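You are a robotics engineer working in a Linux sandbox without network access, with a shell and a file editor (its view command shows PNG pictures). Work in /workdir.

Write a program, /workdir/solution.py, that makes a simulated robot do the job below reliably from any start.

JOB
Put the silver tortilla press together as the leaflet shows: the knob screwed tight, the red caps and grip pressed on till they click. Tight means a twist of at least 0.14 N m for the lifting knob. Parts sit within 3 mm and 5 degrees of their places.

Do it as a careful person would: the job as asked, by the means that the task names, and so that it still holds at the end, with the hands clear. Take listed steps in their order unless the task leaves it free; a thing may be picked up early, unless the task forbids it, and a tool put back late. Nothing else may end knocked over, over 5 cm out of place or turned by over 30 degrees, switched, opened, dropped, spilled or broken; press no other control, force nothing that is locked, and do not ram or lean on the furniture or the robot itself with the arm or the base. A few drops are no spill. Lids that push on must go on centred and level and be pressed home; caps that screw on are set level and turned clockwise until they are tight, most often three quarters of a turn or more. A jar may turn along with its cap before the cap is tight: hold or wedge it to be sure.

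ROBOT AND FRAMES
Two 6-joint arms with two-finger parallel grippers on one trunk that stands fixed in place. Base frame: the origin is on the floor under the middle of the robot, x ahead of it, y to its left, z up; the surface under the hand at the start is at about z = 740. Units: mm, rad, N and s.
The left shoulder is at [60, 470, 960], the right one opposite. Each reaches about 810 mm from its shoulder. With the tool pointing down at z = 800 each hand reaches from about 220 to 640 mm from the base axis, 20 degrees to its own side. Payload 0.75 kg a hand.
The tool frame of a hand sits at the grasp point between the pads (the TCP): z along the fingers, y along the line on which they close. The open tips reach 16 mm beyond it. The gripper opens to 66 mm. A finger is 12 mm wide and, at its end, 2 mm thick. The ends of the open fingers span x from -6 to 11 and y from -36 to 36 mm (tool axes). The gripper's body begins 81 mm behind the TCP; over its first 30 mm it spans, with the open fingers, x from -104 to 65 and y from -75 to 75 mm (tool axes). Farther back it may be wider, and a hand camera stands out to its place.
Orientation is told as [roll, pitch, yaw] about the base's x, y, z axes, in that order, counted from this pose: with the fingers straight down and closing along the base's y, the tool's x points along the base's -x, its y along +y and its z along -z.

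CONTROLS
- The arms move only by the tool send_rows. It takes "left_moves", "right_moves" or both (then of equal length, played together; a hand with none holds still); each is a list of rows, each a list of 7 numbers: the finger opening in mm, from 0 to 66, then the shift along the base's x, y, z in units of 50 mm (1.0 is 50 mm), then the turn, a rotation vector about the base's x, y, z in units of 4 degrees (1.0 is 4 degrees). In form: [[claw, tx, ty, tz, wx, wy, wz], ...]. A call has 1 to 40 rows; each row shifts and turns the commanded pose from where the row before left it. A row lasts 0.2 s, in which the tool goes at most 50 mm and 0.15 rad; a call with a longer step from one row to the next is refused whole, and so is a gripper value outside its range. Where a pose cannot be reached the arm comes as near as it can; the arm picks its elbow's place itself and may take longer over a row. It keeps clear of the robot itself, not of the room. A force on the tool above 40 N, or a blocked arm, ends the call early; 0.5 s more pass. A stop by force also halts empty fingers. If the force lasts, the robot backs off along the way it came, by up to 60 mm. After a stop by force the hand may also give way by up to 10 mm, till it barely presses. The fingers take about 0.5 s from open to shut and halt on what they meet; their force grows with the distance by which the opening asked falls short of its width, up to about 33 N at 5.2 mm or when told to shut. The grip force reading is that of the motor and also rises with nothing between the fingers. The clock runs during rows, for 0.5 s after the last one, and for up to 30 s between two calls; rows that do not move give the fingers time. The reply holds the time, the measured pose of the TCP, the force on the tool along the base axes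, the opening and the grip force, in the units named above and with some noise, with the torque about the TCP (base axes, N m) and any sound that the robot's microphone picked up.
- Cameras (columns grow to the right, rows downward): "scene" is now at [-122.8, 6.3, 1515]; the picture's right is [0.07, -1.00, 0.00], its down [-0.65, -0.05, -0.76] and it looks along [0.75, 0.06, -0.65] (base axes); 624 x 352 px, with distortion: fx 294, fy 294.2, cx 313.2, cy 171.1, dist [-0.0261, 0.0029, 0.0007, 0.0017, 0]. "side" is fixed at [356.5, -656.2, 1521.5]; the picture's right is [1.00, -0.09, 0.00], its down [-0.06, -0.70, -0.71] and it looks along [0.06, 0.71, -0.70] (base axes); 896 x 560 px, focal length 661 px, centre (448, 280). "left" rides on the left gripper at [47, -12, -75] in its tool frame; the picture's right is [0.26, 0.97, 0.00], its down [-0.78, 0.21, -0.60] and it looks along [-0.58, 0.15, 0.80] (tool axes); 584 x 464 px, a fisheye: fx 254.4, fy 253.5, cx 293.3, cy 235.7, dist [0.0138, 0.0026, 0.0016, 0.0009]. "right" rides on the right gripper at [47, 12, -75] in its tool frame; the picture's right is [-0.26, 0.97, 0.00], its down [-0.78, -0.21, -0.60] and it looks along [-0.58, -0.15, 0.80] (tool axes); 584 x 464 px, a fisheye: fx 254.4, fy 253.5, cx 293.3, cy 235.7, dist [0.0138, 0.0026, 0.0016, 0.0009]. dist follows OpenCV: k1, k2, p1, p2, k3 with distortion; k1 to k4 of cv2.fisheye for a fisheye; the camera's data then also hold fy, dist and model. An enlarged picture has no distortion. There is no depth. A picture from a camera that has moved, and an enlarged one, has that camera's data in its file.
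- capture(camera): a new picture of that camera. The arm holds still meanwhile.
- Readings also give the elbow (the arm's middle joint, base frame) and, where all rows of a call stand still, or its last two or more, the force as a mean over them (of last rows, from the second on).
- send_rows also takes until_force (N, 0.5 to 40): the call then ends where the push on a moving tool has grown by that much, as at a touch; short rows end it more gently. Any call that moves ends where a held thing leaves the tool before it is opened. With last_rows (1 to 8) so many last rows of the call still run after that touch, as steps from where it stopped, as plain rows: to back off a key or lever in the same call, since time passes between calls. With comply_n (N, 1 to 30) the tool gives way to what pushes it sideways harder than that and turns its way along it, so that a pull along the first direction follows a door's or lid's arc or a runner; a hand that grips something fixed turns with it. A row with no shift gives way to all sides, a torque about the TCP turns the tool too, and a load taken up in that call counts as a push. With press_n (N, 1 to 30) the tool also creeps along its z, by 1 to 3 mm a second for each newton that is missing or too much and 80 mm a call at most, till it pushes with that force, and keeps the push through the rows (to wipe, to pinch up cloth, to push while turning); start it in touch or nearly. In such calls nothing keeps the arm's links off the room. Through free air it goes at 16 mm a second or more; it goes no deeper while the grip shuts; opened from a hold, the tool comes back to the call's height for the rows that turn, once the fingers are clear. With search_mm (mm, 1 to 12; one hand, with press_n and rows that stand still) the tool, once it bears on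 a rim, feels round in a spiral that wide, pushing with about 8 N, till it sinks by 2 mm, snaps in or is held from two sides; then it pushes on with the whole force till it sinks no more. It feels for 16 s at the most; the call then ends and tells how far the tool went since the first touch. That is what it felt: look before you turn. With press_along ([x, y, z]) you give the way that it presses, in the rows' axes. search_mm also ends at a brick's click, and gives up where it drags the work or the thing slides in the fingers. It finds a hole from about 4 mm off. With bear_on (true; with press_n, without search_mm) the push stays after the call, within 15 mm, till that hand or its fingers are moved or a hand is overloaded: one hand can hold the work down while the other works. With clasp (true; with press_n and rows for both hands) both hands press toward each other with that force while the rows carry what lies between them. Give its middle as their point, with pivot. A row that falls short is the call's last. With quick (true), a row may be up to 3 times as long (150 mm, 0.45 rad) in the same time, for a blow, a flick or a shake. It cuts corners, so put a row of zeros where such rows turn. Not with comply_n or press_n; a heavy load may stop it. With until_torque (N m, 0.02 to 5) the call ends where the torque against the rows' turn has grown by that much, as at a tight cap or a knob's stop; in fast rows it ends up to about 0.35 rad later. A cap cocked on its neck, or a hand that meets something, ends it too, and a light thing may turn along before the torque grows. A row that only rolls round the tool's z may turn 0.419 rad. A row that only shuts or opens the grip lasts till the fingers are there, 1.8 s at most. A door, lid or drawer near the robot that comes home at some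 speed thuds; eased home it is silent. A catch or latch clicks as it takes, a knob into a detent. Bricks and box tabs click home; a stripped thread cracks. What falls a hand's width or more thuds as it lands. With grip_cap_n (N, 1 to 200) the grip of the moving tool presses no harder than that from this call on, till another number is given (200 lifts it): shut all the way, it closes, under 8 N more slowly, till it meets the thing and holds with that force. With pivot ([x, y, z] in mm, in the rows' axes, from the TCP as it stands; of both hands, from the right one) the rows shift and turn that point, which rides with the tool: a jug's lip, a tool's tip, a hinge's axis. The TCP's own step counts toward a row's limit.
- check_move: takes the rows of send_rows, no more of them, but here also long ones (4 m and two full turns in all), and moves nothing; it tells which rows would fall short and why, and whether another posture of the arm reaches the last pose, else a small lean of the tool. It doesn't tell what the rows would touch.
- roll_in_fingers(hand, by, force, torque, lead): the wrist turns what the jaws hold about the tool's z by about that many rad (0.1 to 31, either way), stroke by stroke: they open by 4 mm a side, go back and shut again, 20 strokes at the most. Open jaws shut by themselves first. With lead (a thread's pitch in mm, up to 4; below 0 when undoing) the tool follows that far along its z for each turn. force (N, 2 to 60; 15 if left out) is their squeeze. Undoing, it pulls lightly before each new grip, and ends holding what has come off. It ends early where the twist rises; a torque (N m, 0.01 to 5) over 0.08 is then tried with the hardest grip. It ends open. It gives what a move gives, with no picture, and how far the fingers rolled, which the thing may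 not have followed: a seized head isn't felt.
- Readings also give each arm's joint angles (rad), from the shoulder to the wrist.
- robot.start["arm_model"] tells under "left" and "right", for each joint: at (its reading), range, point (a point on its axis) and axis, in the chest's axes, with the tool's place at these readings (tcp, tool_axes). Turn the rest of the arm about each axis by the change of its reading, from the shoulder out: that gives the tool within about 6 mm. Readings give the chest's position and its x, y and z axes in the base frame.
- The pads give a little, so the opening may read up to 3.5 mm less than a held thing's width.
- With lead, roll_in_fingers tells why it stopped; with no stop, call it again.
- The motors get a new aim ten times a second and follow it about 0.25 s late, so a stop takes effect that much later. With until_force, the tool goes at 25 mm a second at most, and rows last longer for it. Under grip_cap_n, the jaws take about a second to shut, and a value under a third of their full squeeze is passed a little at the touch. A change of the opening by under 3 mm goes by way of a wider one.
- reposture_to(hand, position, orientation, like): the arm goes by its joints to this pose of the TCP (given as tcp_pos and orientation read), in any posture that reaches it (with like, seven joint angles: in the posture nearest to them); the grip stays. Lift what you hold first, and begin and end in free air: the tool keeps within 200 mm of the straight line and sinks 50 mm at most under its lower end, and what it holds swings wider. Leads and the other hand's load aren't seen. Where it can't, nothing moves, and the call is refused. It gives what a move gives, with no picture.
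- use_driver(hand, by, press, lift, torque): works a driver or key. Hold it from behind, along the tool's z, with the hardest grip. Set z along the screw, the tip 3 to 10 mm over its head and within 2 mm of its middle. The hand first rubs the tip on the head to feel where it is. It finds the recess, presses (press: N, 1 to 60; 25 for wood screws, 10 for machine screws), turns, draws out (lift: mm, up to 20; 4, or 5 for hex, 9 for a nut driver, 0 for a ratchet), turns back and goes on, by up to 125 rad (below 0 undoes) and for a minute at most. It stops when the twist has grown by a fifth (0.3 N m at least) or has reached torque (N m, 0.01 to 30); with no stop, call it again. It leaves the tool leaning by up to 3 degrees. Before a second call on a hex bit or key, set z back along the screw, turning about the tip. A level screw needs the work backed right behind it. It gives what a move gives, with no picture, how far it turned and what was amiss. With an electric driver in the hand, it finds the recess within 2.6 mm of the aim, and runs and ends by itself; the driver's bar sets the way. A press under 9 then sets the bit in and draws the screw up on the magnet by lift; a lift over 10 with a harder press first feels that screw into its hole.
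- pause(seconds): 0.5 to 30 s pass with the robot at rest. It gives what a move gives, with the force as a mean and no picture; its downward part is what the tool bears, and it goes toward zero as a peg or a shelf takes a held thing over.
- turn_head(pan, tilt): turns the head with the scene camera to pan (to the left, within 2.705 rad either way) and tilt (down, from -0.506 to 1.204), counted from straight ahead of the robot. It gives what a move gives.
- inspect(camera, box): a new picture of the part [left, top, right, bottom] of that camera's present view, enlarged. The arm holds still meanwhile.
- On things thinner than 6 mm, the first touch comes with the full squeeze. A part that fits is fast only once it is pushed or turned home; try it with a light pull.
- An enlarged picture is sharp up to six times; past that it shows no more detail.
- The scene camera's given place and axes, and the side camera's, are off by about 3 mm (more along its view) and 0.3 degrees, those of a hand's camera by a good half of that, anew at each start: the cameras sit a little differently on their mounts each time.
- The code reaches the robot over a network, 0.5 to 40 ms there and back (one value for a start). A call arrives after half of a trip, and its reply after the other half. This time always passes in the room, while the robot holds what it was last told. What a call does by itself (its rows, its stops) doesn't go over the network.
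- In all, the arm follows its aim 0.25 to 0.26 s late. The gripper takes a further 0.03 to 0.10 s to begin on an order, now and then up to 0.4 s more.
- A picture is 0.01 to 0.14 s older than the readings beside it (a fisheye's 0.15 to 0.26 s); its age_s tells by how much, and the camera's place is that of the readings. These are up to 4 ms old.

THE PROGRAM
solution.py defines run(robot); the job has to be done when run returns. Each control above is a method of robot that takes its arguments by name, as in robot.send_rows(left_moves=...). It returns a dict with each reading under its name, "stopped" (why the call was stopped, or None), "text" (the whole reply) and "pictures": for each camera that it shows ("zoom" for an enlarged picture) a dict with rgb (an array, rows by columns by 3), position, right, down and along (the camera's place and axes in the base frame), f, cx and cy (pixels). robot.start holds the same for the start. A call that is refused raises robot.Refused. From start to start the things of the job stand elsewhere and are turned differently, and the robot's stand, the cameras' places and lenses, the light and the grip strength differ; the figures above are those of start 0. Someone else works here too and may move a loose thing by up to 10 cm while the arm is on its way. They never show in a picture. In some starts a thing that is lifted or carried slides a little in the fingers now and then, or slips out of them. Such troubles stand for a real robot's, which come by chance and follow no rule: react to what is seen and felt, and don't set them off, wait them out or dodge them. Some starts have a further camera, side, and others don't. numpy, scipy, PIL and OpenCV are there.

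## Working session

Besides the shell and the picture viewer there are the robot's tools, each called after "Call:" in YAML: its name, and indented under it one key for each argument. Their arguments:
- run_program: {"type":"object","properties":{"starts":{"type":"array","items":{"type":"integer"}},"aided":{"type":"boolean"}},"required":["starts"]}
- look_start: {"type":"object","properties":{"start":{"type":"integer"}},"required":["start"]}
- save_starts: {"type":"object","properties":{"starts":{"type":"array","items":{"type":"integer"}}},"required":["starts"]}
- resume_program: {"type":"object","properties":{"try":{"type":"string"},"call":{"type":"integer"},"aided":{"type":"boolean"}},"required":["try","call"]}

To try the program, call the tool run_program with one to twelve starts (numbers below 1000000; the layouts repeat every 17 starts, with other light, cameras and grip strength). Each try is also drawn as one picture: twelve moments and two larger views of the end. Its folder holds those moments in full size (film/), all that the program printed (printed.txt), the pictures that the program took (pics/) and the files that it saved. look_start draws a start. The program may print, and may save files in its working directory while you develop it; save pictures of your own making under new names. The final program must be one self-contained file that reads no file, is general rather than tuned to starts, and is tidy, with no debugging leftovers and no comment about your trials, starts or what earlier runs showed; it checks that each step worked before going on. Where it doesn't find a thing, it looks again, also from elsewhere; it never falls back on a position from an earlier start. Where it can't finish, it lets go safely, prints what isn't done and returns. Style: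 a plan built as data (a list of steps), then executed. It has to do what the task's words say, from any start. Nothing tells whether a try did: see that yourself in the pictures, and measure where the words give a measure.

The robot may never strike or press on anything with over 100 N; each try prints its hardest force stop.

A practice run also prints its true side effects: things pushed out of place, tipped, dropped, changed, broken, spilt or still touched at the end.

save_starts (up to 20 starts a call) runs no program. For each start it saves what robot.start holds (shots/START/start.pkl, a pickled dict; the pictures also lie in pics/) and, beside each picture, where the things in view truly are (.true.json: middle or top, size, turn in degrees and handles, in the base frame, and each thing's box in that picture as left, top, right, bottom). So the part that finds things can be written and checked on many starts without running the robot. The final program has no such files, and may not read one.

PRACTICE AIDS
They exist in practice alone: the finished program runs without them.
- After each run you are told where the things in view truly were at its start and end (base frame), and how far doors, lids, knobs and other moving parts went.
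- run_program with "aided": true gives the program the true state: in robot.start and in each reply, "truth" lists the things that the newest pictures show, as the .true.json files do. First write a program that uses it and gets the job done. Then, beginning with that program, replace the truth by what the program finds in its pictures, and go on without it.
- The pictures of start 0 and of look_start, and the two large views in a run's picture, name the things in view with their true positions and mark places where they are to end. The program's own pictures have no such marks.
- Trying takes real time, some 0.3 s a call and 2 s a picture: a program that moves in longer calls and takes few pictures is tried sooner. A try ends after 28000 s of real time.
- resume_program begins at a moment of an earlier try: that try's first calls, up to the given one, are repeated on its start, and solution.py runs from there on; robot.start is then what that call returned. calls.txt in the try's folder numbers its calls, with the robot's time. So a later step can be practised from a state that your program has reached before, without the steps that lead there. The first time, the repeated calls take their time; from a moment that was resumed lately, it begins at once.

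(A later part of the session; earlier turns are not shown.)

Call:
run_program:
  starts: [79,80,81,82,83,84,85,86,87,88,90,93]

```text
start 79: the program ran to its end; ended at 1805 s after 1261 calls; force stops 1, the hardest at 40 N; side effects: none; picture: runs/048_start79/film.png
truly, at the start (base frame, mm): press base middle [623.0, 195.0, 798.0], turned 89.0 degrees; lower press plate middle [632.0, 425.0, 766.0], turned -90.0 degrees; upper press plate middle [572.0, -5.0, 772.0], turned 93.0 degrees; press lever middle [497.0, 426.0, 770.0], turned 180.0 degrees; pivot pin middle [447.0, -190.0, 792.0], turned -90.0 degrees; pivot pin middle [507.0, -190.0, 792.0], turned -90.0 degrees; pin cap middle [575.0, -262.0, 749.0], turned -85.0 degrees; pin cap middle [427.0, -81.0, 761.0], turned -162.0 degrees; lever grip middle [367.0, 55.0, 779.0], turned 99.0 degrees; lifting knob middle [427.0, 96.0, 765.0], turned -87.0 degrees; blue parts board middle [572.0, 160.0, 768.0], turned -90.0 degrees; red salsa jar middle [452.0, -335.0, 776.0], turned -100.0 degrees; green salsa jar middle [472.0, -425.0, 776.0], turned -98.0 degrees
truly, at the end (base frame, mm): press base middle [426.0, 81.0, 793.0], turned 93.0 degrees; lower press plate middle [426.0, 81.0, 787.0], turned -88.0 degrees; upper press plate middle [404.0, 79.0, 796.0], turned 93.0 degrees; press lever middle [437.0, 82.0, 828.0], turned 93.0 degrees; pivot pin middle [317.0, 71.0, 779.0], turned -177.0 degrees; pivot pin middle [531.0, 84.0, 838.0], turned -177.0 degrees; pin cap middle [529.0, 121.0, 838.0], turned 6.0 degrees; pin cap middle [314.0, 108.0, 779.0], turned -177.0 degrees; lever grip middle [328.0, 76.0, 816.0], turned -90.0 degrees; lifting knob middle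 [461.0, 36.0, 807.0], turned 85.0 degrees; green salsa jar middle [472.0, -425.0, 776.0], turned -98.0 degrees; brown carton left wall middle [297.0, -615.0, 748.0], turned to 2.0 degrees (shut 90.0, open 0.0); brown carton left bottom flap middle [212.0, -615.0, 748.0], turned to 0.0 degrees (shut 90.0, open 0.0); red salsa jar middle [452.0, -335.0, 776.0], turned -100.0 degrees; masa flour box middle [492.0, -530.0, 777.0], turned -7.0 degrees; brown carton left top flap middle [382.0, -615.0, 748.0], turned to 0.0 degrees (shut 90.0, open 0.0)
truly, parts that move: brown carton left wall turns from 90 (shut) to 0 (open) degrees: 2 at the start, 2 to 2 on the way, 2 at the end; brown carton left bottom flap turns from 90 (shut) to 0 (open) degrees: 0 at the start, 0 to 0 on the way, 0 at the end; brown carton left top flap turns from 90 (shut) to 0 (open) degrees: 0 at the start, 0 to 0 on the way, 0 at the end
[105] the left hand fell short (stopped in row 6 (left hand): the held thing left the 
[469] the right fingers shut to 0 mm, not 22
[498] the cap is not where it should be
[573] the left fingers shut to 7 mm, not 22
[595] the cap is not in its place
[941] the pin has slid too far in the fingers
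DONE real 4184

start 80: the program ran to its end; ended at 1359 s after 947 calls; force stops 0; side effects: none; picture: runs/048_start80/film.png
truly, at the start (base frame, mm): press base middle [431.0, 103.0, 793.0], turned -104.0 degrees; lower press plate middle [615.0, 444.0, 766.0], turned 99.0 degrees; upper press plate middle [588.0, -105.0, 772.0], turned -90.0 degrees; press lever middle [497.0, 376.0, 770.0], turned -180.0 degrees; pivot pin middle [447.0, -240.0, 792.0], turned -90.0 degrees; pivot pin middle [507.0, -240.0, 792.0], turned -90.0 degrees; pin cap middle [704.0, -299.0, 749.0], turned 52.0 degrees; pin cap middle [750.0, -262.0, 749.0], turned -86.0 degrees; lever grip middle [376.0, 319.0, 779.0], turned -176.0 degrees; lifting knob middle [414.0, -167.0, 765.0], turned 78.0 degrees; blue parts board middle [572.0, 110.0, 768.0], turned -90.0 degrees; red salsa jar middle [452.0, -385.0, 776.0], turned -100.0 degrees; green salsa jar middle [472.0, -475.0, 776.0], turned -98.0 degrees
truly, at the end (base frame, mm): press base middle [371.0, -37.0, 793.0], turned -92.0 degrees; lower press plate middle [370.0, -37.0, 787.0], turned 88.0 degrees; upper press plate middle [389.0, -37.0, 801.0], turned -93.0 degrees; press lever middle [353.0, -35.0, 825.0], turned -92.0 degrees; pivot pin middle [258.0, -28.0, 814.0], turned -178.0 degrees; pivot pin middle [480.0, -37.0, 802.0], turned 177.0 degrees; pin cap middle [478.0, -74.0, 802.0], turned 178.0 degrees; pin cap middle [257.0, -66.0, 814.0], turned 178.0 degrees; lever grip middle [461.0, -39.0, 836.0], turned -87.0 degrees; lifting knob middle [336.0, 12.0, 800.0], turned 107.0 degrees; red salsa jar middle [452.0, -385.0, 776.0], turned -100.0 degrees; green salsa jar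 middle [472.0, -475.0, 776.0], turned -98.0 degrees; brown carton left wall middle [297.0, -665.0, 748.0], turned to 2.0 degrees (shut 90.0, open 0.0); masa flour box middle [492.0, -580.0, 777.0], turned -7.0 degrees; brown carton left bottom flap middle [212.0, -665.0, 748.0], turned to 0.0 degrees (shut 90.0, open 0.0); brown carton left top flap middle [382.0, -665.0, 748.0], turned to 0.0 degrees (shut 90.0, open 0.0)
truly, parts that move: brown carton left wall turns from 90 (shut) to 0 (open) degrees: 2 at the start, 2 to 2 on the way, 2 at the end; brown carton left bottom flap turns from 90 (shut) to 0 (open) degrees: 0 at the start, 0 to 0 on the way, 0 at the end; brown carton left top flap turns from 90 (shut) to 0 (open) degrees: 0 at the start, 0 to 0 on the way, 0 at the end
DONE real 3302

start 81: the program ran to its end; ended at 1802 s after 1240 calls; force stops 1, the hardest at 43 N; side effects: none; picture: runs/048_start81/film.png
truly, at the start (base frame, mm): press base middle [574.0, 273.0, 798.0], turned -90.0 degrees; lower press plate middle [630.0, 525.0, 766.0], turned 93.0 degrees; upper press plate middle [590.0, 58.0, 772.0], turned -90.0 degrees; press lever middle [500.0, 539.0, 770.0], turned 180.0 degrees; pivot pin middle [449.0, -77.0, 792.0], turned -90.0 degrees; pivot pin middle [509.0, -77.0, 792.0], turned -90.0 degrees; pin cap middle [659.0, -174.0, 749.0], turned -132.0 degrees; pin cap middle [444.0, -152.0, 749.0], turned -39.0 degrees; lever grip middle [370.0, 72.0, 779.0], turned 91.0 degrees; lifting knob middle [395.0, 275.0, 753.0], turned -81.0 degrees; red salsa jar middle [452.0, -235.0, 776.0], turned -100.0 degrees; green salsa jar middle [472.0, -325.0, 776.0], turned -98.0 degrees; masa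 flour box middle [492.0, -430.0, 777.0], turned -7.0 degrees
truly, at the end (base frame, mm): press base middle [429.0, 85.0, 793.0], turned 91.0 degrees; lower press plate middle [429.0, 84.0, 787.0], turned 90.0 degrees; upper press plate middle [408.0, 85.0, 796.0], turned 91.0 degrees; press lever middle [440.0, 86.0, 828.0], turned 91.0 degrees; pivot pin middle [320.0, 80.0, 778.0], turned -179.0 degrees; pivot pin middle [534.0, 83.0, 838.0], turned -179.0 degrees; pin cap middle [534.0, 120.0, 838.0], turned -179.0 degrees; pin cap middle [319.0, 117.0, 778.0], turned -179.0 degrees; lever grip middle [331.0, 84.0, 816.0], turned 75.0 degrees; lifting knob middle [463.0, 39.0, 807.0], turned -177.0 degrees; brown carton left wall middle [297.0, -515.0, 748.0], turned to 2.0 degrees (shut 90.0, open 0.0); brown carton left bottom flap middle [212.0, -515.0, 748.0], turned to 0.0 degrees (shut 90.0, open 0.0); brown carton middle [297.0, -545.0, 742.0], turned -90.0 degrees; brown carton front bottom flap middle [208.0, -545.0, 742.0], turned to 0.0 degrees (shut 90.0, open 0.0); brown carton left top flap middle [382.0, -515.0, 748.0], turned to 0.0 degrees (shut 90.0, open 0.0); brown carton front top flap middle [386.0, -545.0, 742.0], turned to 0.0 degrees (shut 90.0, open 0.0)
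truly, parts that move: brown carton left wall turns from 90 (shut) to 0 (open) degrees: 2 at the start, 2 to 2 on the way, 2 at the end; brown carton left bottom flap turns from 90 (shut) to 0 (open) degrees: 0 at the start, 0 to 0 on the way, 0 at the end; brown carton left top flap turns from 90 (shut) to 0 (open) degrees: 0 at the start, 0 to 0 on the way, 0 at the end; brown carton front bottom flap turns from 90 (shut) to 0 (open) degrees: 0 at the start, 0 to 0 on the way, 0 at the end; brown carton front top flap turns from 90 (shut) to 0 (open) degrees: 0 at the start, 0 to 0 on the way, 0 at the end
[335] the right hand fell short (stopped in row 18 (right hand): the held thing left t
[456] the cap is not where it should be
[604] the left fingers shut to 26 mm, not 22
[945] the pin has slid too far in the fingers
DONE real 4121

start 82: the program ran to its end; ended at 1148 s after 791 calls; force stops 0; side effects: none; picture: runs/048_start82/film.png
truly, at the start (base frame, mm): press base middle [572.0, 72.0, 798.0], turned -90.0 degrees; lower press plate middle [631.0, 359.0, 766.0], turned 105.0 degrees; upper press plate middle [587.0, -143.0, 772.0], turned -90.0 degrees; press lever middle [497.0, 337.0, 770.0], turned 180.0 degrees; pivot pin middle [447.0, -278.0, 792.0], turned -90.0 degrees; pivot pin middle [507.0, -278.0, 792.0], turned -90.0 degrees; pin cap middle [434.0, -107.0, 761.0], turned -26.0 degrees; pin cap middle [424.0, -57.0, 761.0], turned 101.0 degrees; lever grip middle [416.0, 350.0, 791.0], turned 16.0 degrees; lifting knob middle [692.0, -328.0, 753.0], turned 151.0 degrees; blue parts board middle [572.0, 72.0, 768.0], turned -90.0 degrees; red salsa jar middle [452.0, -435.0, 776.0], turned -100.0 degrees
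truly, at the end (base frame, mm): press base middle [355.0, -63.0, 793.0], turned -93.0 degrees; lower press plate middle [354.0, -63.0, 787.0], turned 87.0 degrees; upper press plate middle [373.0, -64.0, 801.0], turned -93.0 degrees; press lever middle [337.0, -62.0, 825.0], turned -93.0 degrees; pivot pin middle [464.0, -65.0, 802.0], turned -4.0 degrees; pivot pin middle [243.0, -53.0, 814.0], turned -3.0 degrees; pin cap middle [462.0, -102.0, 802.0], turned -3.0 degrees; pin cap middle [241.0, -90.0, 814.0], turned 178.0 degrees; lever grip middle [446.0, -69.0, 836.0], turned -95.0 degrees; lifting knob middle [320.0, -14.0, 799.0], turned -71.0 degrees; red salsa jar middle [452.0, -435.0, 776.0], turned -100.0 degrees; green salsa jar middle [472.0, -525.0, 776.0], turned -98.0 degrees; masa flour box middle [492.0, -630.0, 777.0], turned -7.0 degrees; brown carton left wall middle [297.0, -715.0, 748.0], turned to 2.0 degrees (shut 90.0, open 0.0); brown carton left bottom flap middle [212.0, -715.0, 748.0], turned to 0.0 degrees (shut 90.0, open 0.0); brown carton left top flap middle [382.0, -715.0, 748.0], turned to 0.0 degrees (shut 90.0, open 0.0)
truly, parts that move: brown carton left wall turns from 90 (shut) to 0 (open) degrees: 2 at the start, 2 to 2 on the way, 2 at the end; brown carton left bottom flap turns from 90 (shut) to 0 (open) degrees: 0 at the start, 0 to 0 on the way, 0 at the end; brown carton left top flap turns from 90 (shut) to 0 (open) degrees: 0 at the start, 0 to 0 on the way, 0 at the end
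DONE real 2868

start 83: the program ran to its end; ended at 1622 s after 1135 calls; force stops 0; side effects: none; picture: runs/048_start83/film.png
truly, at the start (base frame, mm): press base middle [572.0, 160.0, 798.0], turned -90.0 degrees; lower press plate middle [665.0, 450.0, 766.0], turned 90.0 degrees; upper press plate middle [588.0, -55.0, 772.0], turned -90.0 degrees; press lever middle [497.0, 426.0, 770.0], turned -180.0 degrees; pivot pin middle [447.0, -190.0, 792.0], turned -90.0 degrees; pivot pin middle [507.0, -190.0, 792.0], turned -90.0 degrees; pin cap middle [423.0, -85.0, 761.0], turned -23.0 degrees; pin cap middle [723.0, -201.0, 761.0], turned -138.0 degrees; lever grip middle [378.0, 260.0, 779.0], turned 57.0 degrees; lifting knob middle [360.0, -147.0, 753.0], turned -158.0 degrees; red salsa jar middle [452.0, -335.0, 776.0], turned -100.0 degrees; green salsa jar middle [472.0, -425.0, 776.0], turned -98.0 degrees; blue parts board middle [572.0, 160.0, 768.0], turned -90.0 degrees
truly, at the end (base frame, mm): press base middle [348.0, -5.0, 793.0], turned -94.0 degrees; lower press plate middle [348.0, -6.0, 786.0], turned 87.0 degrees; upper press plate middle [367.0, -5.0, 800.0], turned -94.0 degrees; press lever middle [330.0, -5.0, 825.0], turned -94.0 degrees; pivot pin middle [457.0, -8.0, 801.0], turned -4.0 degrees; pivot pin middle [236.0, 6.0, 815.0], turned 177.0 degrees; pin cap middle [455.0, -45.0, 801.0], turned 176.0 degrees; pin cap middle [234.0, -31.0, 815.0], turned -4.0 degrees; lever grip middle [439.0, -12.0, 835.0], turned -92.0 degrees; lifting knob middle [314.0, 45.0, 800.0], turned -130.0 degrees; green salsa jar middle [472.0, -425.0, 776.0], turned -98.0 degrees; brown carton left wall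 middle [297.0, -615.0, 748.0], turned to 2.0 degrees (shut 90.0, open 0.0); red salsa jar middle [452.0, -335.0, 776.0], turned -100.0 degrees; brown carton left bottom flap middle [212.0, -615.0, 748.0], turned to 0.0 degrees (shut 90.0, open 0.0); masa flour box middle [492.0, -530.0, 777.0], turned -7.0 degrees; brown carton left top flap middle [382.0, -615.0, 748.0], turned to 0.0 degrees (shut 90.0, open 0.0)
truly, parts that move: brown carton left wall turns from 90 (shut) to 0 (open) degrees: 2 at the start, 2 to 2 on the way, 2 at the end; brown carton left bottom flap turns from 90 (shut) to 0 (open) degrees: 0 at the start, 0 to 0 on the way, 0 at the end; brown carton left top flap turns from 90 (shut) to 0 (open) degrees: 0 at the start, 0 to 0 on the way, 0 at the end
[1014] the grip does not slide home
DONE real 3788

start 84: the program ran to its end; ended at 1915 s after 1433 calls; force stops 1, the hardest at 40 N; side effects: none; picture: runs/048_start84/film.png
truly, at the start (base frame, mm): press base middle [622.0, 160.0, 798.0], turned -90.0 degrees; lower press plate middle [718.0, 509.0, 766.0], turned -112.0 degrees; upper press plate middle [638.0, -55.0, 772.0], turned -90.0 degrees; press lever middle [547.0, 426.0, 770.0], turned -180.0 degrees; pivot pin middle [497.0, -190.0, 792.0], turned -90.0 degrees; pivot pin middle [557.0, -190.0, 792.0], turned -90.0 degrees; pin cap middle [400.0, -148.0, 749.0], turned -116.0 degrees; pin cap middle [521.0, -247.0, 749.0], turned 42.0 degrees; lever grip middle [543.0, 276.0, 791.0], turned -161.0 degrees; lifting knob middle [401.0, 60.0, 753.0], turned -176.0 degrees; blue parts board middle [622.0, 160.0, 768.0], turned -90.0 degrees; red salsa jar middle [502.0, -335.0,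 776.0], turned -100.0 degrees
truly, at the end (base frame, mm): press base middle [335.0, -63.0, 786.0], turned -92.0 degrees; lower press plate middle [335.0, -65.0, 780.0], turned 88.0 degrees; upper press plate middle [357.0, -64.0, 792.0], turned -92.0 degrees; press lever middle [321.0, -63.0, 820.0], turned -92.0 degrees; pivot pin middle [446.0, -63.0, 783.0], turned -2.0 degrees; pivot pin middle [226.0, -56.0, 819.0], turned -2.0 degrees; pin cap middle [445.0, -100.0, 783.0], turned 178.0 degrees; pin cap middle [225.0, -93.0, 820.0], turned -2.0 degrees; lever grip middle [431.0, -66.0, 820.0], turned 88.0 degrees; lifting knob middle [302.0, -16.0, 797.0], turned 172.0 degrees; brown carton left bottom flap middle [262.0, -615.0, 748.0], turned to 0.0 degrees (shut 90.0, open 0.0); brown carton left wall middle [347.0, -615.0, 748.0], turned to 2.0 degrees (shut 90.0, open 0.0); brown carton front bottom flap middle [258.0, -645.0, 742.0], turned to 0.0 degrees (shut 90.0, open 0.0); green salsa jar middle [522.0, -425.0, 776.0], turned -98.0 degrees; red salsa jar middle [502.0, -335.0, 776.0], turned -100.0 degrees; brown carton middle [347.0, -645.0, 742.0], turned -90.0 degrees
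truly, parts that move: brown carton left bottom flap turns from 90 (shut) to 0 (open) degrees: 0 at the start, 0 to 0 on the way, 0 at the end; brown carton left wall turns from 90 (shut) to 0 (open) degrees: 2 at the start, 2 to 2 on the way, 2 at the end; brown carton front bottom flap turns from 90 (shut) to 0 (open) degrees: 0 at the start, 0 to 0 on the way, 0 at the end; brown carton left top flap turns from 90 (shut) to 0 (open) degrees: 0 at the start, 0 to 0 on the way, 0 at the end; brown carton front top flap turns from 90 (shut) to 0 (open) degrees: 0 at the start, 0 to 0 on the way, 0 at the end
[55] the knob is not where it should be
[203] the pin is not where it should be
[447] the left hand cannot follow a straight way
[673] the right fingers shut to 0 mm, not 22
[695] the cap is not in its place
[1134] the cap is not where it should be
[1280] the right fingers shut to 28 mm, not 22
DONE real 4454

start 85: the program ran to its end; ended at 1418 s after 1009 calls; force stops 0; side effects: none; picture: runs/048_start85/film.png
truly, at the start (base frame, mm): press base middle [558.0, 137.0, 798.0], turned -74.0 degrees; lower press plate middle [668.0, 466.0, 766.0], turned -115.0 degrees; upper press plate middle [588.0, -105.0, 772.0], turned -90.0 degrees; press lever middle [497.0, 376.0, 770.0], turned -180.0 degrees; pivot pin middle [447.0, -240.0, 792.0], turned -90.0 degrees; pivot pin middle [507.0, -240.0, 792.0], turned -90.0 degrees; pin cap middle [356.0, -176.0, 749.0], turned 55.0 degrees; pin cap middle [457.0, -153.0, 761.0], turned -89.0 degrees; lever grip middle [430.0, 387.0, 791.0], turned -92.0 degrees; lifting knob middle [679.0, -291.0, 753.0], turned 86.0 degrees; blue parts board middle [572.0, 110.0, 768.0],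 turned -90.0 degrees; red salsa jar middle [452.0, -385.0, 776.0], turned -100.0 degrees
truly, at the end (base frame, mm): press base middle [361.0, -15.0, 793.0], turned -92.0 degrees; lower press plate middle [362.0, -16.0, 787.0], turned 88.0 degrees; upper press plate middle [380.0, -16.0, 801.0], turned -92.0 degrees; press lever middle [342.0, -13.0, 825.0], turned -91.0 degrees; pivot pin middle [249.0, -7.0, 814.0], turned -2.0 degrees; pivot pin middle [470.0, -14.0, 802.0], turned -2.0 degrees; pin cap middle [469.0, -51.0, 802.0], turned 178.0 degrees; pin cap middle [248.0, -45.0, 814.0], turned 179.0 degrees; lever grip middle [451.0, -16.0, 836.0], turned -89.0 degrees; lifting knob middle [326.0, 33.0, 799.0], turned -54.0 degrees; red salsa jar middle [452.0, -385.0, 776.0], turned -100.0 degrees; green salsa jar middle [472.0, -475.0, 776.0], turned -98.0 degrees; brown carton left wall middle [297.0, -665.0, 748.0], turned to 2.0 degrees (shut 90.0, open 0.0); brown carton left bottom flap middle [212.0, -665.0, 748.0], turned to 0.0 degrees (shut 90.0, open 0.0); masa flour box middle [492.0, -580.0, 777.0], turned -7.0 degrees; brown carton left top flap middle [382.0, -665.0, 748.0], turned to 0.0 degrees (shut 90.0, open 0.0)
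truly, parts that move: brown carton left wall turns from 90 (shut) to 0 (open) degrees: 2 at the start, 2 to 2 on the way, 2 at the end; brown carton left bottom flap turns from 90 (shut) to 0 (open) degrees: 0 at the start, 0 to 0 on the way, 0 at the end; brown carton left top flap turns from 90 (shut) to 0 (open) degrees: 0 at the start, 0 to 0 on the way, 0 at the end
DONE real 3389

start 86: the program ran to its end; ended at 1610 s after 932 calls; force stops 3, the hardest at 40 N; side effects: none; picture: runs/048_start86/film.png
truly, at the start (base frame, mm): press base middle [572.0, 160.0, 798.0], turned -90.0 degrees; lower press plate middle [640.0, 357.0, 766.0], turned -176.0 degrees; upper press plate middle [588.0, -55.0, 772.0], turned -90.0 degrees; press lever middle [497.0, 426.0, 770.0], turned -180.0 degrees; pivot pin middle [447.0, -190.0, 792.0], turned -90.0 degrees; pivot pin middle [507.0, -190.0, 792.0], turned -90.0 degrees; pin cap middle [385.0, -120.0, 749.0], turned 111.0 degrees; pin cap middle [541.0, -270.0, 749.0], turned -171.0 degrees; lever grip middle [370.0, 168.0, 779.0], turned 34.0 degrees; lifting knob middle [385.0, 42.0, 753.0], turned 104.0 degrees; red salsa jar middle [452.0, -335.0, 776.0], turned -100.0 degrees; blue parts board middle [572.0, 160.0, 768.0], turned -90.0 degrees; green salsa jar middle [472.0, -425.0, 776.0], turned -98.0 degrees
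truly, at the end (base frame, mm): press base middle [572.0, 160.0, 798.0], turned -90.0 degrees; lower press plate middle [640.0, 357.0, 766.0], turned -176.0 degrees; upper press plate middle [325.0, -317.0, 773.0], turned 180.0 degrees; press lever middle [497.0, 426.0, 770.0], turned -180.0 degrees; pivot pin middle [421.0, -315.0, 751.0], turned 113.0 degrees; pivot pin middle [353.0, 161.0, 748.0], turned 8.0 degrees; pin cap middle [277.0, -239.0, 758.0], turned 136.0 degrees; pin cap middle [541.0, -270.0, 749.0], turned -171.0 degrees; lever grip middle [323.0, 272.0, 752.0], turned -168.0 degrees; lifting knob middle [455.0, 266.0, 765.0], turned 97.0 degrees; brown carton left wall middle [297.0, -615.0, 748.0], turned to 2.0 degrees (shut 90.0, open 0.0); green salsa jar middle [472.0, -425.0, 776.0], turned -98.0 degrees; brown carton left bottom flap middle [212.0, -615.0, 748.0], turned to 0.0 degrees (shut 90.0, open 0.0); red salsa jar middle [452.0, -336.0, 776.0], turned -100.0 degrees; brown carton left top flap middle [382.0, -615.0, 748.0], turned to 0.0 degrees (shut 90.0, open 0.0); masa flour box middle [492.0, -530.0, 777.0], turned -7.0 degrees
truly, parts that move: brown carton left wall turns from 90 (shut) to 0 (open) degrees: 2 at the start, 2 to 2 on the way, 2 at the end; brown carton left bottom flap turns from 90 (shut) to 0 (open) degrees: 0 at the start, 0 to 0 on the way, 0 at the end; brown carton left top flap turns from 90 (shut) to 0 (open) degrees: 0 at the start, 0 to 0 on the way, 0 at the end; brown carton front top flap turns from 90 (shut) to 0 (open) degrees: 0 at the start, 0 to 0 on the way, 0 at the end
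[44] the grip is no longer in the fingers
[149] the right hand fell short (stopped in row 5 (right hand): the arm was blocked; t
[247] the right hand fell short (stopped in row 5 (right hand): the force on the tool 
[348] the pin is not where it should be
[441] the pin is nowhere to be seen
[533] the pin is nowhere to be seen
[625] the pin is nowhere to be seen
[720] the pin is nowhere to be seen
[826] the pin is nowhere to be seen
[932] the pin is nowhere to be seen
FAILED set the base where both hands reach it the pin is nowhere to be seen

start 87: the program ran to its end; ended at 1594 s after 1142 calls; force stops 2, the hardest at 46 N; side effects: none; picture: runs/048_start87/film.png
truly, at the start (base frame, mm): press base middle [572.0, 160.0, 798.0], turned -90.0 degrees; lower press plate middle [627.0, 462.0, 766.0], turned -81.0 degrees; upper press plate middle [639.0, -44.0, 772.0], turned -94.0 degrees; press lever middle [497.0, 426.0, 770.0], turned -180.0 degrees; pivot pin middle [447.0, -190.0, 792.0], turned -90.0 degrees; pivot pin middle [507.0, -190.0, 792.0], turned -90.0 degrees; pin cap middle [447.0, -266.0, 749.0], turned -147.0 degrees; pin cap middle [481.0, -24.0, 761.0], turned -50.0 degrees; lever grip middle [624.0, 295.0, 791.0], turned 78.0 degrees; lifting knob middle [347.0, 116.0, 753.0], turned -7.0 degrees; red salsa jar middle [452.0, -335.0, 776.0], turned -100.0 degrees; blue parts board middle [572.0, 160.0, 768.0], turned -90.0 degrees; green salsa jar middle [472.0, -425.0, 776.0], turned -98.0 degrees
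truly, at the end (base frame, mm): press base middle [345.0, 1.0, 793.0], turned -87.0 degrees; lower press plate middle [345.0, -1.0, 786.0], turned -87.0 degrees; upper press plate middle [364.0, 1.0, 800.0], turned -87.0 degrees; press lever middle [327.0, 0.0, 824.0], turned -87.0 degrees; pivot pin middle [454.0, 10.0, 800.0], turned 3.0 degrees; pivot pin middle [232.0, -1.0, 815.0], turned -177.0 degrees; pin cap middle [234.0, -38.0, 815.0], turned 3.0 degrees; pin cap middle [456.0, -27.0, 801.0], turned 3.0 degrees; lever grip middle [436.0, 5.0, 835.0], turned 97.0 degrees; lifting knob middle [306.0, 46.0, 799.0], turned -12.0 degrees; green salsa jar middle [472.0, -425.0, 776.0], turned -98.0 degrees; brown carton left wall middle [297.0, -615.0, 748.0], turned to 2.0 degrees (shut 90.0, open 0.0); red salsa jar middle [452.0, -335.0, 776.0], turned -100.0 degrees; brown carton left bottom flap middle [212.0, -615.0, 748.0], turned to 0.0 degrees (shut 90.0, open 0.0); masa flour box middle [492.0, -530.0, 777.0], turned -7.0 degrees; brown carton left top flap middle [382.0, -615.0, 748.0], turned to 0.0 degrees (shut 90.0, open 0.0)
truly, parts that move: brown carton left wall turns from 90 (shut) to 0 (open) degrees: 2 at the start, 2 to 2 on the way, 2 at the end; brown carton left bottom flap turns from 90 (shut) to 0 (open) degrees: 0 at the start, 0 to 0 on the way, 0 at the end; brown carton left top flap turns from 90 (shut) to 0 (open) degrees: 0 at the start, 0 to 0 on the way, 0 at the end
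[536] the cap has not clicked home
DONE real 3807

start 88: the program ran to its end; ended at 1271 s after 810 calls; force stops 0; side effects: none; picture: runs/048_start88/film.png
truly, at the start (base frame, mm): press base middle [613.0, 98.0, 798.0], turned 91.0 degrees; lower press plate middle [685.0, 337.0, 766.0], turned -89.0 degrees; upper press plate middle [646.0, -143.0, 772.0], turned -89.0 degrees; press lever middle [550.0, 336.0, 770.0], turned -179.0 degrees; pivot pin middle [507.0, -280.0, 792.0], turned -89.0 degrees; pivot pin middle [567.0, -279.0, 792.0], turned -89.0 degrees; pin cap middle [411.0, -176.0, 749.0], turned 23.0 degrees; pin cap middle [640.0, -340.0, 751.0], turned -16.0 degrees; lever grip middle [433.0, 273.0, 779.0], turned -26.0 degrees; lifting knob middle [485.0, -225.0, 765.0], turned -76.0 degrees; brown carton left wall middle [347.0, -715.0, 748.0], turned to 2.0 degrees (shut 90.0, open 0.0); brown carton left bottom flap middle [262.0, -715.0, 748.0], turned to 0.0 degrees (shut 90.0, open 0.0); brown carton middle [347.0, -745.0, 742.0], turned -90.0 degrees; brown carton front bottom flap middle [258.0, -745.0, 742.0], turned to 0.0 degrees (shut 90.0, open 0.0); brown carton left top flap middle [432.0, -715.0, 748.0], turned to 0.0 degrees (shut 90.0, open 0.0); brown carton front top flap middle [436.0, -745.0, 742.0], turned to 0.0 degrees (shut 90.0, open 0.0)
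truly, at the end (base frame, mm): press base middle [383.0, -50.0, 786.0], turned 93.0 degrees; lower press plate middle [385.0, -50.0, 780.0], turned -87.0 degrees; upper press plate middle [364.0, -50.0, 792.0], turned 93.0 degrees; press lever middle [398.0, -49.0, 820.0], turned 93.0 degrees; pivot pin middle [274.0, -59.0, 783.0], turned -177.0 degrees; pivot pin middle [493.0, -49.0, 820.0], turned -177.0 degrees; pin cap middle [272.0, -22.0, 783.0], turned 3.0 degrees; pin cap middle [640.0, -340.0, 751.0], turned -16.0 degrees; lever grip middle [433.0, 273.0, 779.0], turned -26.0 degrees; lifting knob middle [422.0, -94.0, 797.0], turned -116.0 degrees; red salsa jar middle [502.0, -435.0, 776.0], turned -100.0 degrees; green salsa jar middle [522.0, -525.0, 776.0], turned -98.0 degrees; brown carton left bottom flap middle [262.0, -715.0, 748.0], turned to 0.0 degrees (shut 90.0, open 0.0); brown carton left wall middle [347.0, -715.0, 748.0], turned to 2.0 degrees (shut 90.0, open 0.0); masa flour box middle [542.0, -630.0, 777.0], turned -7.0 degrees; brown carton front bottom flap middle [258.0, -745.0, 742.0], turned to 0.0 degrees (shut 90.0, open 0.0)
truly, parts that move: brown carton left wall turns from 90 (shut) to 0 (open) degrees: 2 at the start, 2 to 2 on the way, 2 at the end; brown carton left bottom flap turns from 90 (shut) to 0 (open) degrees: 0 at the start, 0 to 0 on the way, 0 at the end; brown carton front bottom flap turns from 90 (shut) to 0 (open) degrees: 0 at the start, 0 to 0 on the way, 0 at the end; brown carton left top flap turns from 90 (shut) to 0 (open) degrees: 0 at the start, 0 to 0 on the way, 0 at the end; brown carton front top flap turns from 90 (shut) to 0 (open) degrees: 0 at the start, 0 to 0 on the way, 0 at the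 end
[634] no hand can pick up the cap
[654] no hand can pick up the cap
[674] no hand can pick up the cap
[693] no hand can pick up the cap
[712] no hand can pick up the cap
[731] no hand can pick up the cap
[751] no hand can pick up the cap
[770] no hand can pick up the cap
[789] no hand can pick up the cap
[809] no hand can pick up the cap
FAILED press a cap on the lever pin no hand can pick up the cap

start 90: the program ran to its end; ended at 1207 s after 831 calls; force stops 0; side effects: none; picture: runs/048_start90/film.png
truly, at the start (base frame, mm): press base middle [606.0, 156.0, 798.0], turned -91.0 degrees; lower press plate middle [632.0, 375.0, 766.0], turned -90.0 degrees; upper press plate middle [540.0, -110.0, 772.0], turned -84.0 degrees; press lever middle [497.0, 376.0, 770.0], turned 180.0 degrees; pivot pin middle [447.0, -240.0, 792.0], turned -90.0 degrees; pivot pin middle [507.0, -240.0, 792.0], turned -90.0 degrees; pin cap middle [344.0, -131.0, 749.0], turned -165.0 degrees; pin cap middle [494.0, -304.0, 749.0], turned -117.0 degrees; lever grip middle [367.0, 180.0, 752.0], turned -92.0 degrees; lifting knob middle [549.0, -313.0, 753.0], turned -60.0 degrees; blue parts board middle [572.0, 110.0, 768.0], turned -90.0 degrees; red salsa jar middle [452.0, -385.0, 776.0], turned -100.0 degrees
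truly, at the end (base frame, mm): press base middle [360.0, -46.0, 793.0], turned -90.0 degrees; lower press plate middle [361.0, -46.0, 787.0], turned -91.0 degrees; upper press plate middle [379.0, -46.0, 801.0], turned -91.0 degrees; press lever middle [342.0, -45.0, 825.0], turned -90.0 degrees; pivot pin middle [247.0, -41.0, 814.0], turned -1.0 degrees; pivot pin middle [469.0, -43.0, 802.0], turned 179.0 degrees; pin cap middle [469.0, -80.0, 802.0], turned -1.0 degrees; pin cap middle [247.0, -78.0, 814.0], turned -180.0 degrees; lever grip middle [451.0, -44.0, 836.0], turned 86.0 degrees; lifting knob middle [324.0, 2.0, 800.0], turned 163.0 degrees; red salsa jar middle [452.0, -385.0, 776.0], turned -100.0 degrees; green salsa jar middle [472.0, -475.0, 776.0], turned -98.0 degrees; brown carton left wall middle [297.0, -665.0, 748.0], turned to 2.0 degrees (shut 90.0, open 0.0); masa flour box middle [492.0, -580.0, 777.0], turned -7.0 degrees; brown carton left bottom flap middle [212.0, -665.0, 748.0], turned to 0.0 degrees (shut 90.0, open 0.0); brown carton left top flap middle [382.0, -665.0, 748.0], turned to 0.0 degrees (shut 90.0, open 0.0)
truly, parts that move: brown carton left wall turns from 90 (shut) to 0 (open) degrees: 2 at the start, 2 to 2 on the way, 2 at the end; brown carton left bottom flap turns from 90 (shut) to 0 (open) degrees: 0 at the start, 0 to 0 on the way, 0 at the end; brown carton left top flap turns from 90 (shut) to 0 (open) degrees: 0 at the start, 0 to 0 on the way, 0 at the end; brown carton front top flap turns from 90 (shut) to 0 (open) degrees: 0 at the start, 0 to 0 on the way, 0 at the end
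[424] the right hand fell short (stopped in row 13 (right hand): the held thing left t
DONE real 3058

start 93: the program ran to its end; ended at 1404 s after 925 calls; force stops 0; side effects: none; picture: runs/048_start93/film.png
truly, at the start (base frame, mm): press base middle [496.0, 255.0, 798.0], turned 88.0 degrees; lower press plate middle [632.0, 525.0, 766.0], turned -90.0 degrees; upper press plate middle [617.0, 25.0, 772.0], turned 178.0 degrees; press lever middle [497.0, 526.0, 770.0], turned -180.0 degrees; pivot pin middle [447.0, -90.0, 792.0], turned -90.0 degrees; pivot pin middle [507.0, -90.0, 792.0], turned -90.0 degrees; pin cap middle [422.0, -165.0, 749.0], turned -21.0 degrees; pin cap middle [371.0, 20.0, 749.0], turned -36.0 degrees; lever grip middle [367.0, 109.0, 752.0], turned 92.0 degrees; lifting knob middle [654.0, -163.0, 753.0], turned -45.0 degrees; red salsa jar middle [452.0, -235.0, 776.0], turned -100.0 degrees; green salsa jar middle [472.0, -325.0, 776.0], turned -98.0 degrees
truly, at the end (base frame, mm): press base middle [375.0, 79.0, 793.0], turned 89.0 degrees; lower press plate middle [376.0, 79.0, 787.0], turned -91.0 degrees; upper press plate middle [354.0, 79.0, 796.0], turned 89.0 degrees; press lever middle [386.0, 79.0, 828.0], turned 89.0 degrees; pivot pin middle [266.0, 78.0, 778.0], turned 179.0 degrees; pivot pin middle [481.0, 73.0, 838.0], turned 179.0 degrees; pin cap middle [481.0, 110.0, 838.0], turned -1.0 degrees; pin cap middle [267.0, 115.0, 778.0], turned -3.0 degrees; lever grip middle [277.0, 82.0, 816.0], turned 94.0 degrees; lifting knob middle [407.0, 31.0, 807.0], turned 22.0 degrees; brown carton left wall middle [297.0, -515.0, 748.0], turned to 2.0 degrees (shut 90.0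, open 0.0); brown carton left bottom flap middle [212.0, -515.0, 748.0], turned to 0.0 degrees (shut 90.0, open 0.0); brown carton middle [297.0, -545.0, 742.0], turned -90.0 degrees; brown carton left top flap middle [382.0, -515.0, 748.0], turned to 0.0 degrees (shut 90.0, open 0.0); brown carton front bottom flap middle [208.0, -545.0, 742.0], turned to 0.0 degrees (shut 90.0, open 0.0); brown carton front top flap middle [386.0, -545.0, 742.0], turned to 0.0 degrees (shut 90.0, open 0.0)
truly, parts that move: brown carton left wall turns from 90 (shut) to 0 (open) degrees: 2 at the start, 2 to 2 on the way, 2 at the end; brown carton left bottom flap turns from 90 (shut) to 0 (open) degrees: 0 at the start, 0 to 0 on the way, 0 at the end; brown carton front bottom flap turns from 90 (shut) to 0 (open) degrees: 0 at the start, 0 to 0 on the way, 0 at the end; brown carton left top flap turns from 90 (shut) to 0 (open) degrees: 0 at the start, 0 to 0 on the way, 0 at the end; brown carton front top flap turns from 90 (shut) to 0 (open) degrees: 0 at the start, 0 to 0 on the way, 0 at the end
[104] the left hand fell short (stopped in row 6 (left hand): the held thing left the 
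[192] the left hand fell short (stopped in row 7 (left hand): the held thing left the 
[222] the cap is not where it should be
[262] the left hand fell short (stopped in row 6 (left hand): the held thing left the 
DONE real 3480
```

```bash
cd /workdir; grep -c == /tmp/stress47.txt; grep -A1 -B0 -E '!!!' /tmp/stress47.txt | cut -c1-200; grep -B1 '!!!' /tmp/stress47.txt | grep == | cut -c1-600; awk '/^\[(1[0-9][0-9]|2[0-9][0-9]|3[0-5][0-9]) /' runs/048_start86/log.txt | cut -c1-260
```

```text
50
 !!! the base cannot be brought to where both hands reach it @ bring_near:286
The tortilla press is put together.
--
 !!! no hand can pick up the upper plate @ bring_near:282 park:254 picks:216
The tortilla press is put together.
--
 !!! no hand can pick up the upper plate @ bring_near:282 park:254 picks:216
The tortilla press is put together.
--
 !!! no hand can pick up the upper plate @ bring_near:282 park:254 picks:216
The tortilla press is put together.
--
 !!! the base cannot be brought to where both hands reach it @ bring_near:286
The tortilla press is put together.
--
 !!! the lever cannot be grasped the way that its place needs @ lay_lever:331 bring:213 fetch:287
The tortilla press is put together.
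== 106 (4): cpu 16 sim 5 looks 0 [moved upper plate (581,-106,-90)->(602,-50,-94)][moved base (368,204,160)->(328,226,158)]
== 110 (8): cpu 54 sim 131 looks 28 [moved upper plate (624,44,177)->(611,0,162)][moved knob (661,-165,-0)->(606,-174,10)] | L grip(336,106,3 t91) s60 c1.2 ->(298,60,-150) | R grip(296,59,-150) s48 c0.9 ->(297,-279,90 t90) | L cap(377,19,-10) s0 c0.3 ->(338,259,-15) | R pin(513,-92,11) s-60 c0.5 ->(377,-235,120 t83) | R upper(611,0,162) s-40 c4.6 drag(595,-25,162) | R upper(596,-30,172) s-30 c3.5 drag(606,-58,147)
== 123 (4): cpu 30 sim 49 looks 10 [moved upper plate (574,-108,-90)->(613,-29,-98)][moved cap (501,-327,11)->(549,-350,7)] | L grip(426,386,-5) s-60 c0.4 ->(299,-194,90 t90) | L upper(613,-29,-98) s40 c4.4 drag(487,85,-148)
== 129 (10): cpu 37 sim 74 looks 18 [moved knob (470,16,8)->(486,-71,5)][moved cap (574,-254,3)->(589,-314,-2)] | R knob(486,-71,5) s20 c0.3 ->(345,-190,-75) | R cap(357,-94,7) s0 c0.3 ->(285,-190,45) | R upper(621,-142,2) s30 c2.8 drag(600,-164,-23) | R upper(601,-164,-13) s30 c0.8 drag(606,-194,-13)
== 132 (13): cpu 30 sim 5 looks 0 [moved base (573,272,-90)->(613,207,-82)][moved cap (660,-173,-16)->(615,-166,-4)]
== 140 (4): cpu 118 sim 486 looks 90 [moved knob (379,-246,0)->(322,-292,-10)][moved cap (500,-318,11)->(586,-315,4)] | L grip(425,394,-5) s-40 c0.3 ->(456,635,-30) | L cap(465,-79,-11) s-40 c0.6 ->(578,35,165) | R upper(573,-100,-90) s30 c2.2 drag(469,-135,-90) ->(289,-124,30) | R upper(291,-122,25) s0 c0.6 ->(310,-404,30) | L base(359,210,160) s-40 c0.4 | L base(400,96,115) s-40 c0.4 | R base(406,-20,63) s30 c0.6 | L lower(651,462,-107) s0 c0.9 =>c0.5 w | R upper(308,-405,24) s-30 c1.5 =>c0.6 rho490 w | R pin(453,-236,3) s-60 c0.4 =>c1.1 w | L cap(579,36,169) s40 c0.8 =>c1.7 w | R knob(322,-
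[101 196/853]    look l 32 ok knob:0.72/63 (-0.6 -0.2 6.2) tool (0.1 0.3 -7.5 0.1 0.1 0.9) 
[102 202/867]  take right cap (388,-115,740 y-8 t0) s0 c0.4
[106 207/877]    look r 32 ok cap:0.82/57 (6.1 4.9 0.4) tool (-2.3 -1.4 -0.4 1.0 -0.1 -0.0) 
[110 211/883]    look r 3 ok cap:0.76/59 (0.1 -1.5 -0.6) tool (-2.3 -1.0 0.0 1.2 -0.1 -0.0) 
[116 217/893]   pinched w20.6 off (-0.9 0.3 -0.9 0.2 0.2 0.2)
[119 220/901]    look r 3 ok cap:0.81/42 (1.0 -0.3 0.0) tool (-2.3 -1.0 0.0 1.2 -0.1 -0.0)  slip(1.8 -0.5 -0.0 -0.8 -2.9 0.0)
[119 220/901]  put (355,-175,740 y45 t0)
[122 223/910]    look r 3 ok cap:0.82/42 (0.2 -0.3 -0.3) tool (-0.7 -0.3 0.0 0.4 -0.0 -0.0)  slip(1.8 -0.9 -0.3 -1.6 -2.1 -0.0)
[130 231/926]    look r 32 ok cap:0.84/58 (-1.7 2.0 1.8) tool (-0.3 -1.4 -1.6 0.6 0.7 -0.0) 
[130 231/940]  take right upper plate (568,-49,752 y-90 t0) s40 c2.8
[133 244/958]    look r 32 ok upper:0.66/270 (-5.1 1.5 -3.8) tool (1.7 -1.5 1.1 -0.5 0.8 -0.4) 
[136 246/963]    look r 3 ok upper:0.67/236 (0.7 1.6 -0.7) tool (1.2 -2.0 1.7 -0.6 0.7 -0.5) 
[142 252/971]   pinched w11.7 off (-0.3 -0.5 -2.2 0.1 -0.1 -0.1)
[142 252/971]  draw to (439,-60,752 y-65 t0)
[143 255/977]   drawn (439,-61,754 y-66 t1)
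[148 260/988]    look r 3 ok upper:0.67/193 (0.9 1.0 1.0) tool (1.2 -2.0 1.7 -0.6 0.7 -0.5)  slip(0.7 1.0 1.1 0.1 0.8 0.2)
[148 260/988]  put (293,-293,740 y180 t0)
[149 263/1000]   ! send_rows stopped: stopped in row 5 (right hand): the arm was blocked; the commanded pose is now the measured one heard: None 
[149 263/1000] TROUBLE the right hand fell short (stopped in row 5 (right hand): the arm was blocked; the commanded pose is now the measured one) @ bring_near park hop put go travel carry_out
[149 263/1003]  put (312,-294,740 y180 t0)
[153 273/1030]    look r 3 ok upper:0.65/201 (0.3 -0.6 -0.0) tool (0.1 -0.1 0.2 -0.1 0.1 -0.4)  slip(-1.0 -0.4 0.5 0.6 3.7 -0.6)
[160 280/1045]    look r 32 ok upper:0.67/263 (3.2 -1.4 -5.0) tool (-2.9 -0.8 4.5 -2.1 0.1 -1.9) 
[227 340/1365]  survey base(573,165,752 y-90 t0) upper(333,-299,740 y-180 t10) lower(641,362,752 y4 t0) lever(499,527,768 y179 t1) pin(509,-186,752 y-3 t1) pin(557,732,744 y-151 t83) grip(331,240,752 y100 t90) knob(453,268,751 y-30 t0) cap(353,-174,740 y45 t1)
[227 340/1380]  take right cap (353,-174,740 y45 t1) s0 c0.3
[230 376/1397]    look r 32 ok cap:0.83/58 (-3.0 1.3 2.3) tool (0.6 -0.5 -1.6 0.0 0.7 -1.5) 
[234 379/1403]    look r 3 ok cap:0.80/60 (0.8 -2.2 -1.0) tool (0.4 0.2 -0.8 0.1 0.6 -1.5) 
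[239 384/1410]   pinched w20.6 off (0.6 -0.3 -0.2 -0.0 0.5 0.1)
[242 387/1418]    look r 3 ok cap:0.79/43 (0.9 -0.5 -1.5) tool (0.4 0.2 -0.8 0.1 0.6 -1.5)  slip(1.4 -0.8 -1.5 -1.1 -1.8 0.0)
[242 387/1418]  put (272,-235,740 y15 t0)
[245 390/1426]    look r 3 ok cap:0.79/44 (-0.4 0.4 -0.4) tool (0.1 -0.0 -0.2 0.0 0.2 -1.4)  slip(1.4 -0.3 -1.9 -1.9 -3.5 -0.0)
[247 393/1433]   ! send_rows stopped: stopped in row 5 (right hand): the force on the tool passed its limit at 40 N (the readings are from after the stop); the commanded pose is now the measured one heard: None 
[247 393/1433] TROUBLE the right hand fell short (stopped in row 5 (right hand): the force on the tool passed its limit at 40 N (the readings are from after the stop); the commanded pose is now the measured one) @ bring_near park hop put slide carry_out
[247 393/1434]  put (273,-234,740 y30 t0)
[251 397/1442]    look r 3 ok cap:0.69/43 (0.5 -0.6 -3.3) tool (0.0 -0.0 -0.1 0.0 0.1 -1.2)  slip(0.6 -0.5 -3.4 0.2 -0.5 -0.0)
[253 401/1450]   ! send_rows stopped: stopped in row 6 (right hand): the force on the tool passed its limit at 40 N (the readings are from after the stop); the commanded pose is now the measured one heard: None 
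[253 401/1451]  put (273,-234,740 y30 t0)
[257 404/1461]    look r 3 ok cap:0.80/44 (0.9 0.3 -1.7) tool (0.0 -0.1 -0.0 0.0 0.0 -1.1)  slip(1.1 0.3 -1.7 0.0 -1.0 0.0)
[260 408/1469]   ! send_rows stopped: stopped in row 5 (right hand): the force on the tool passed its limit at 40 N (the readings are from after the stop); the commanded pose is now the measured one heard: None 
[294 417/1608]  survey base(573,166,752 y-90 t0) upper(335,-297,741 y179 t10) lower(642,363,752 y4 t0) lever(499,527,768 y179 t1) pin(509,-185,752 y-0 t1) pin(549,751,744 y-147 t84) grip(332,241,752 y100 t90) knob(453,269,751 y-30 t0) cap(278,-234,748 y35 t2) 
[294 417/1636]  take right pin (509,-185,752 y-0 t1) s-60 c0.4
[298 462/1656]    look r 32 ok pin:0.71/69 (-11.2 12.7 4.7) tool (9.6 -4.3 -4.3 1.3 0.9 -0.0) 
[305 468/1668]    look r 3 ok pin:0.78/69 (1.0 0.4 0.7) tool (9.0 -4.4 -4.3 1.3 0.8 0.0) 
[309 472/1673]   pinched w20.6 off (-0.6 0.9 0.9 0.1 -0.2 0.0)
[312 476/1681]    look r 3 ok pin:0.71/107 (0.1 0.2 -2.2) tool (9.0 -4.4 -4.3 1.3 0.8 0.0)  slip(1.9 -0.2 -0.2 -0.3 -3.9 -0.6)
[312 476/1681]  put (292,20,744 y-60 t83)
[315 481/1692]    look r 3 ok pin:0.65/108 (-0.7 -0.2 -0.7) tool (2.7 -1.4 -1.3 0.4 0.2 0.0)  slip(1.3 -0.3 -0.8 -0.3 -4.2 -0.6)
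[322 488/1704]    look r 32 ok pin:0.71/139 (-7.0 -5.8 -0.2) tool (4.9 0.6 -1.1 -0.1 2.0 -0.2) 
[323 492/1710]  take left pin (293,24,745 y-60 t85) s90 c0.3
[327 498/1720]    look l 32 ok pin:0.70/152 (0.3 -1.2 7.1) tool (-0.5 0.4 -6.8 -0.1 0.2 0.9) 
[330 501/1726]    look l 3 ok pin:0.67/153 (-1.1 -0.6 0.4) tool (-0.2 0.6 -7.1 -0.1 0.1 0.9) 
[332 504/1730]   pinched w20.2 off (-2.2 0.5 -0.9 0.2 -0.4 -0.1)
[335 506/1736]    look l 3 ok pin:0.60/130 (-0.0 0.2 3.5) tool (-0.2 0.6 -7.1 -0.1 0.1 0.9)  slip(0.9 0.6 0.9 -0.0 -4.4 -0.6)
[335 506/1736]  put (352,126,744 y90 t83)
[338 512/1748]    look l 3 ok pin:0.80/128 (1.5 -0.5 -1.8) tool (-0.1 0.3 -2.1 -0.0 0.0 0.8)  slip(1.8 -0.2 0.9 0.0 -1.2 -0.7)
[345 520/1762]    look l 32 ok pin:0.78/151 (0.5 -2.8 4.8) tool (-0.6 1.3 -6.1 -0.2 0.4 0.9) 
[348 527/1773]    look l 32 FAIL pin:0.06/147 (0.0 0.0 0.0) tool (-0.2 0.4 -1.8 -0.1 0.1 0.8) 
[348 527/1773] TROUBLE the pin is not where it should be @ bring_near park picks glance look
```

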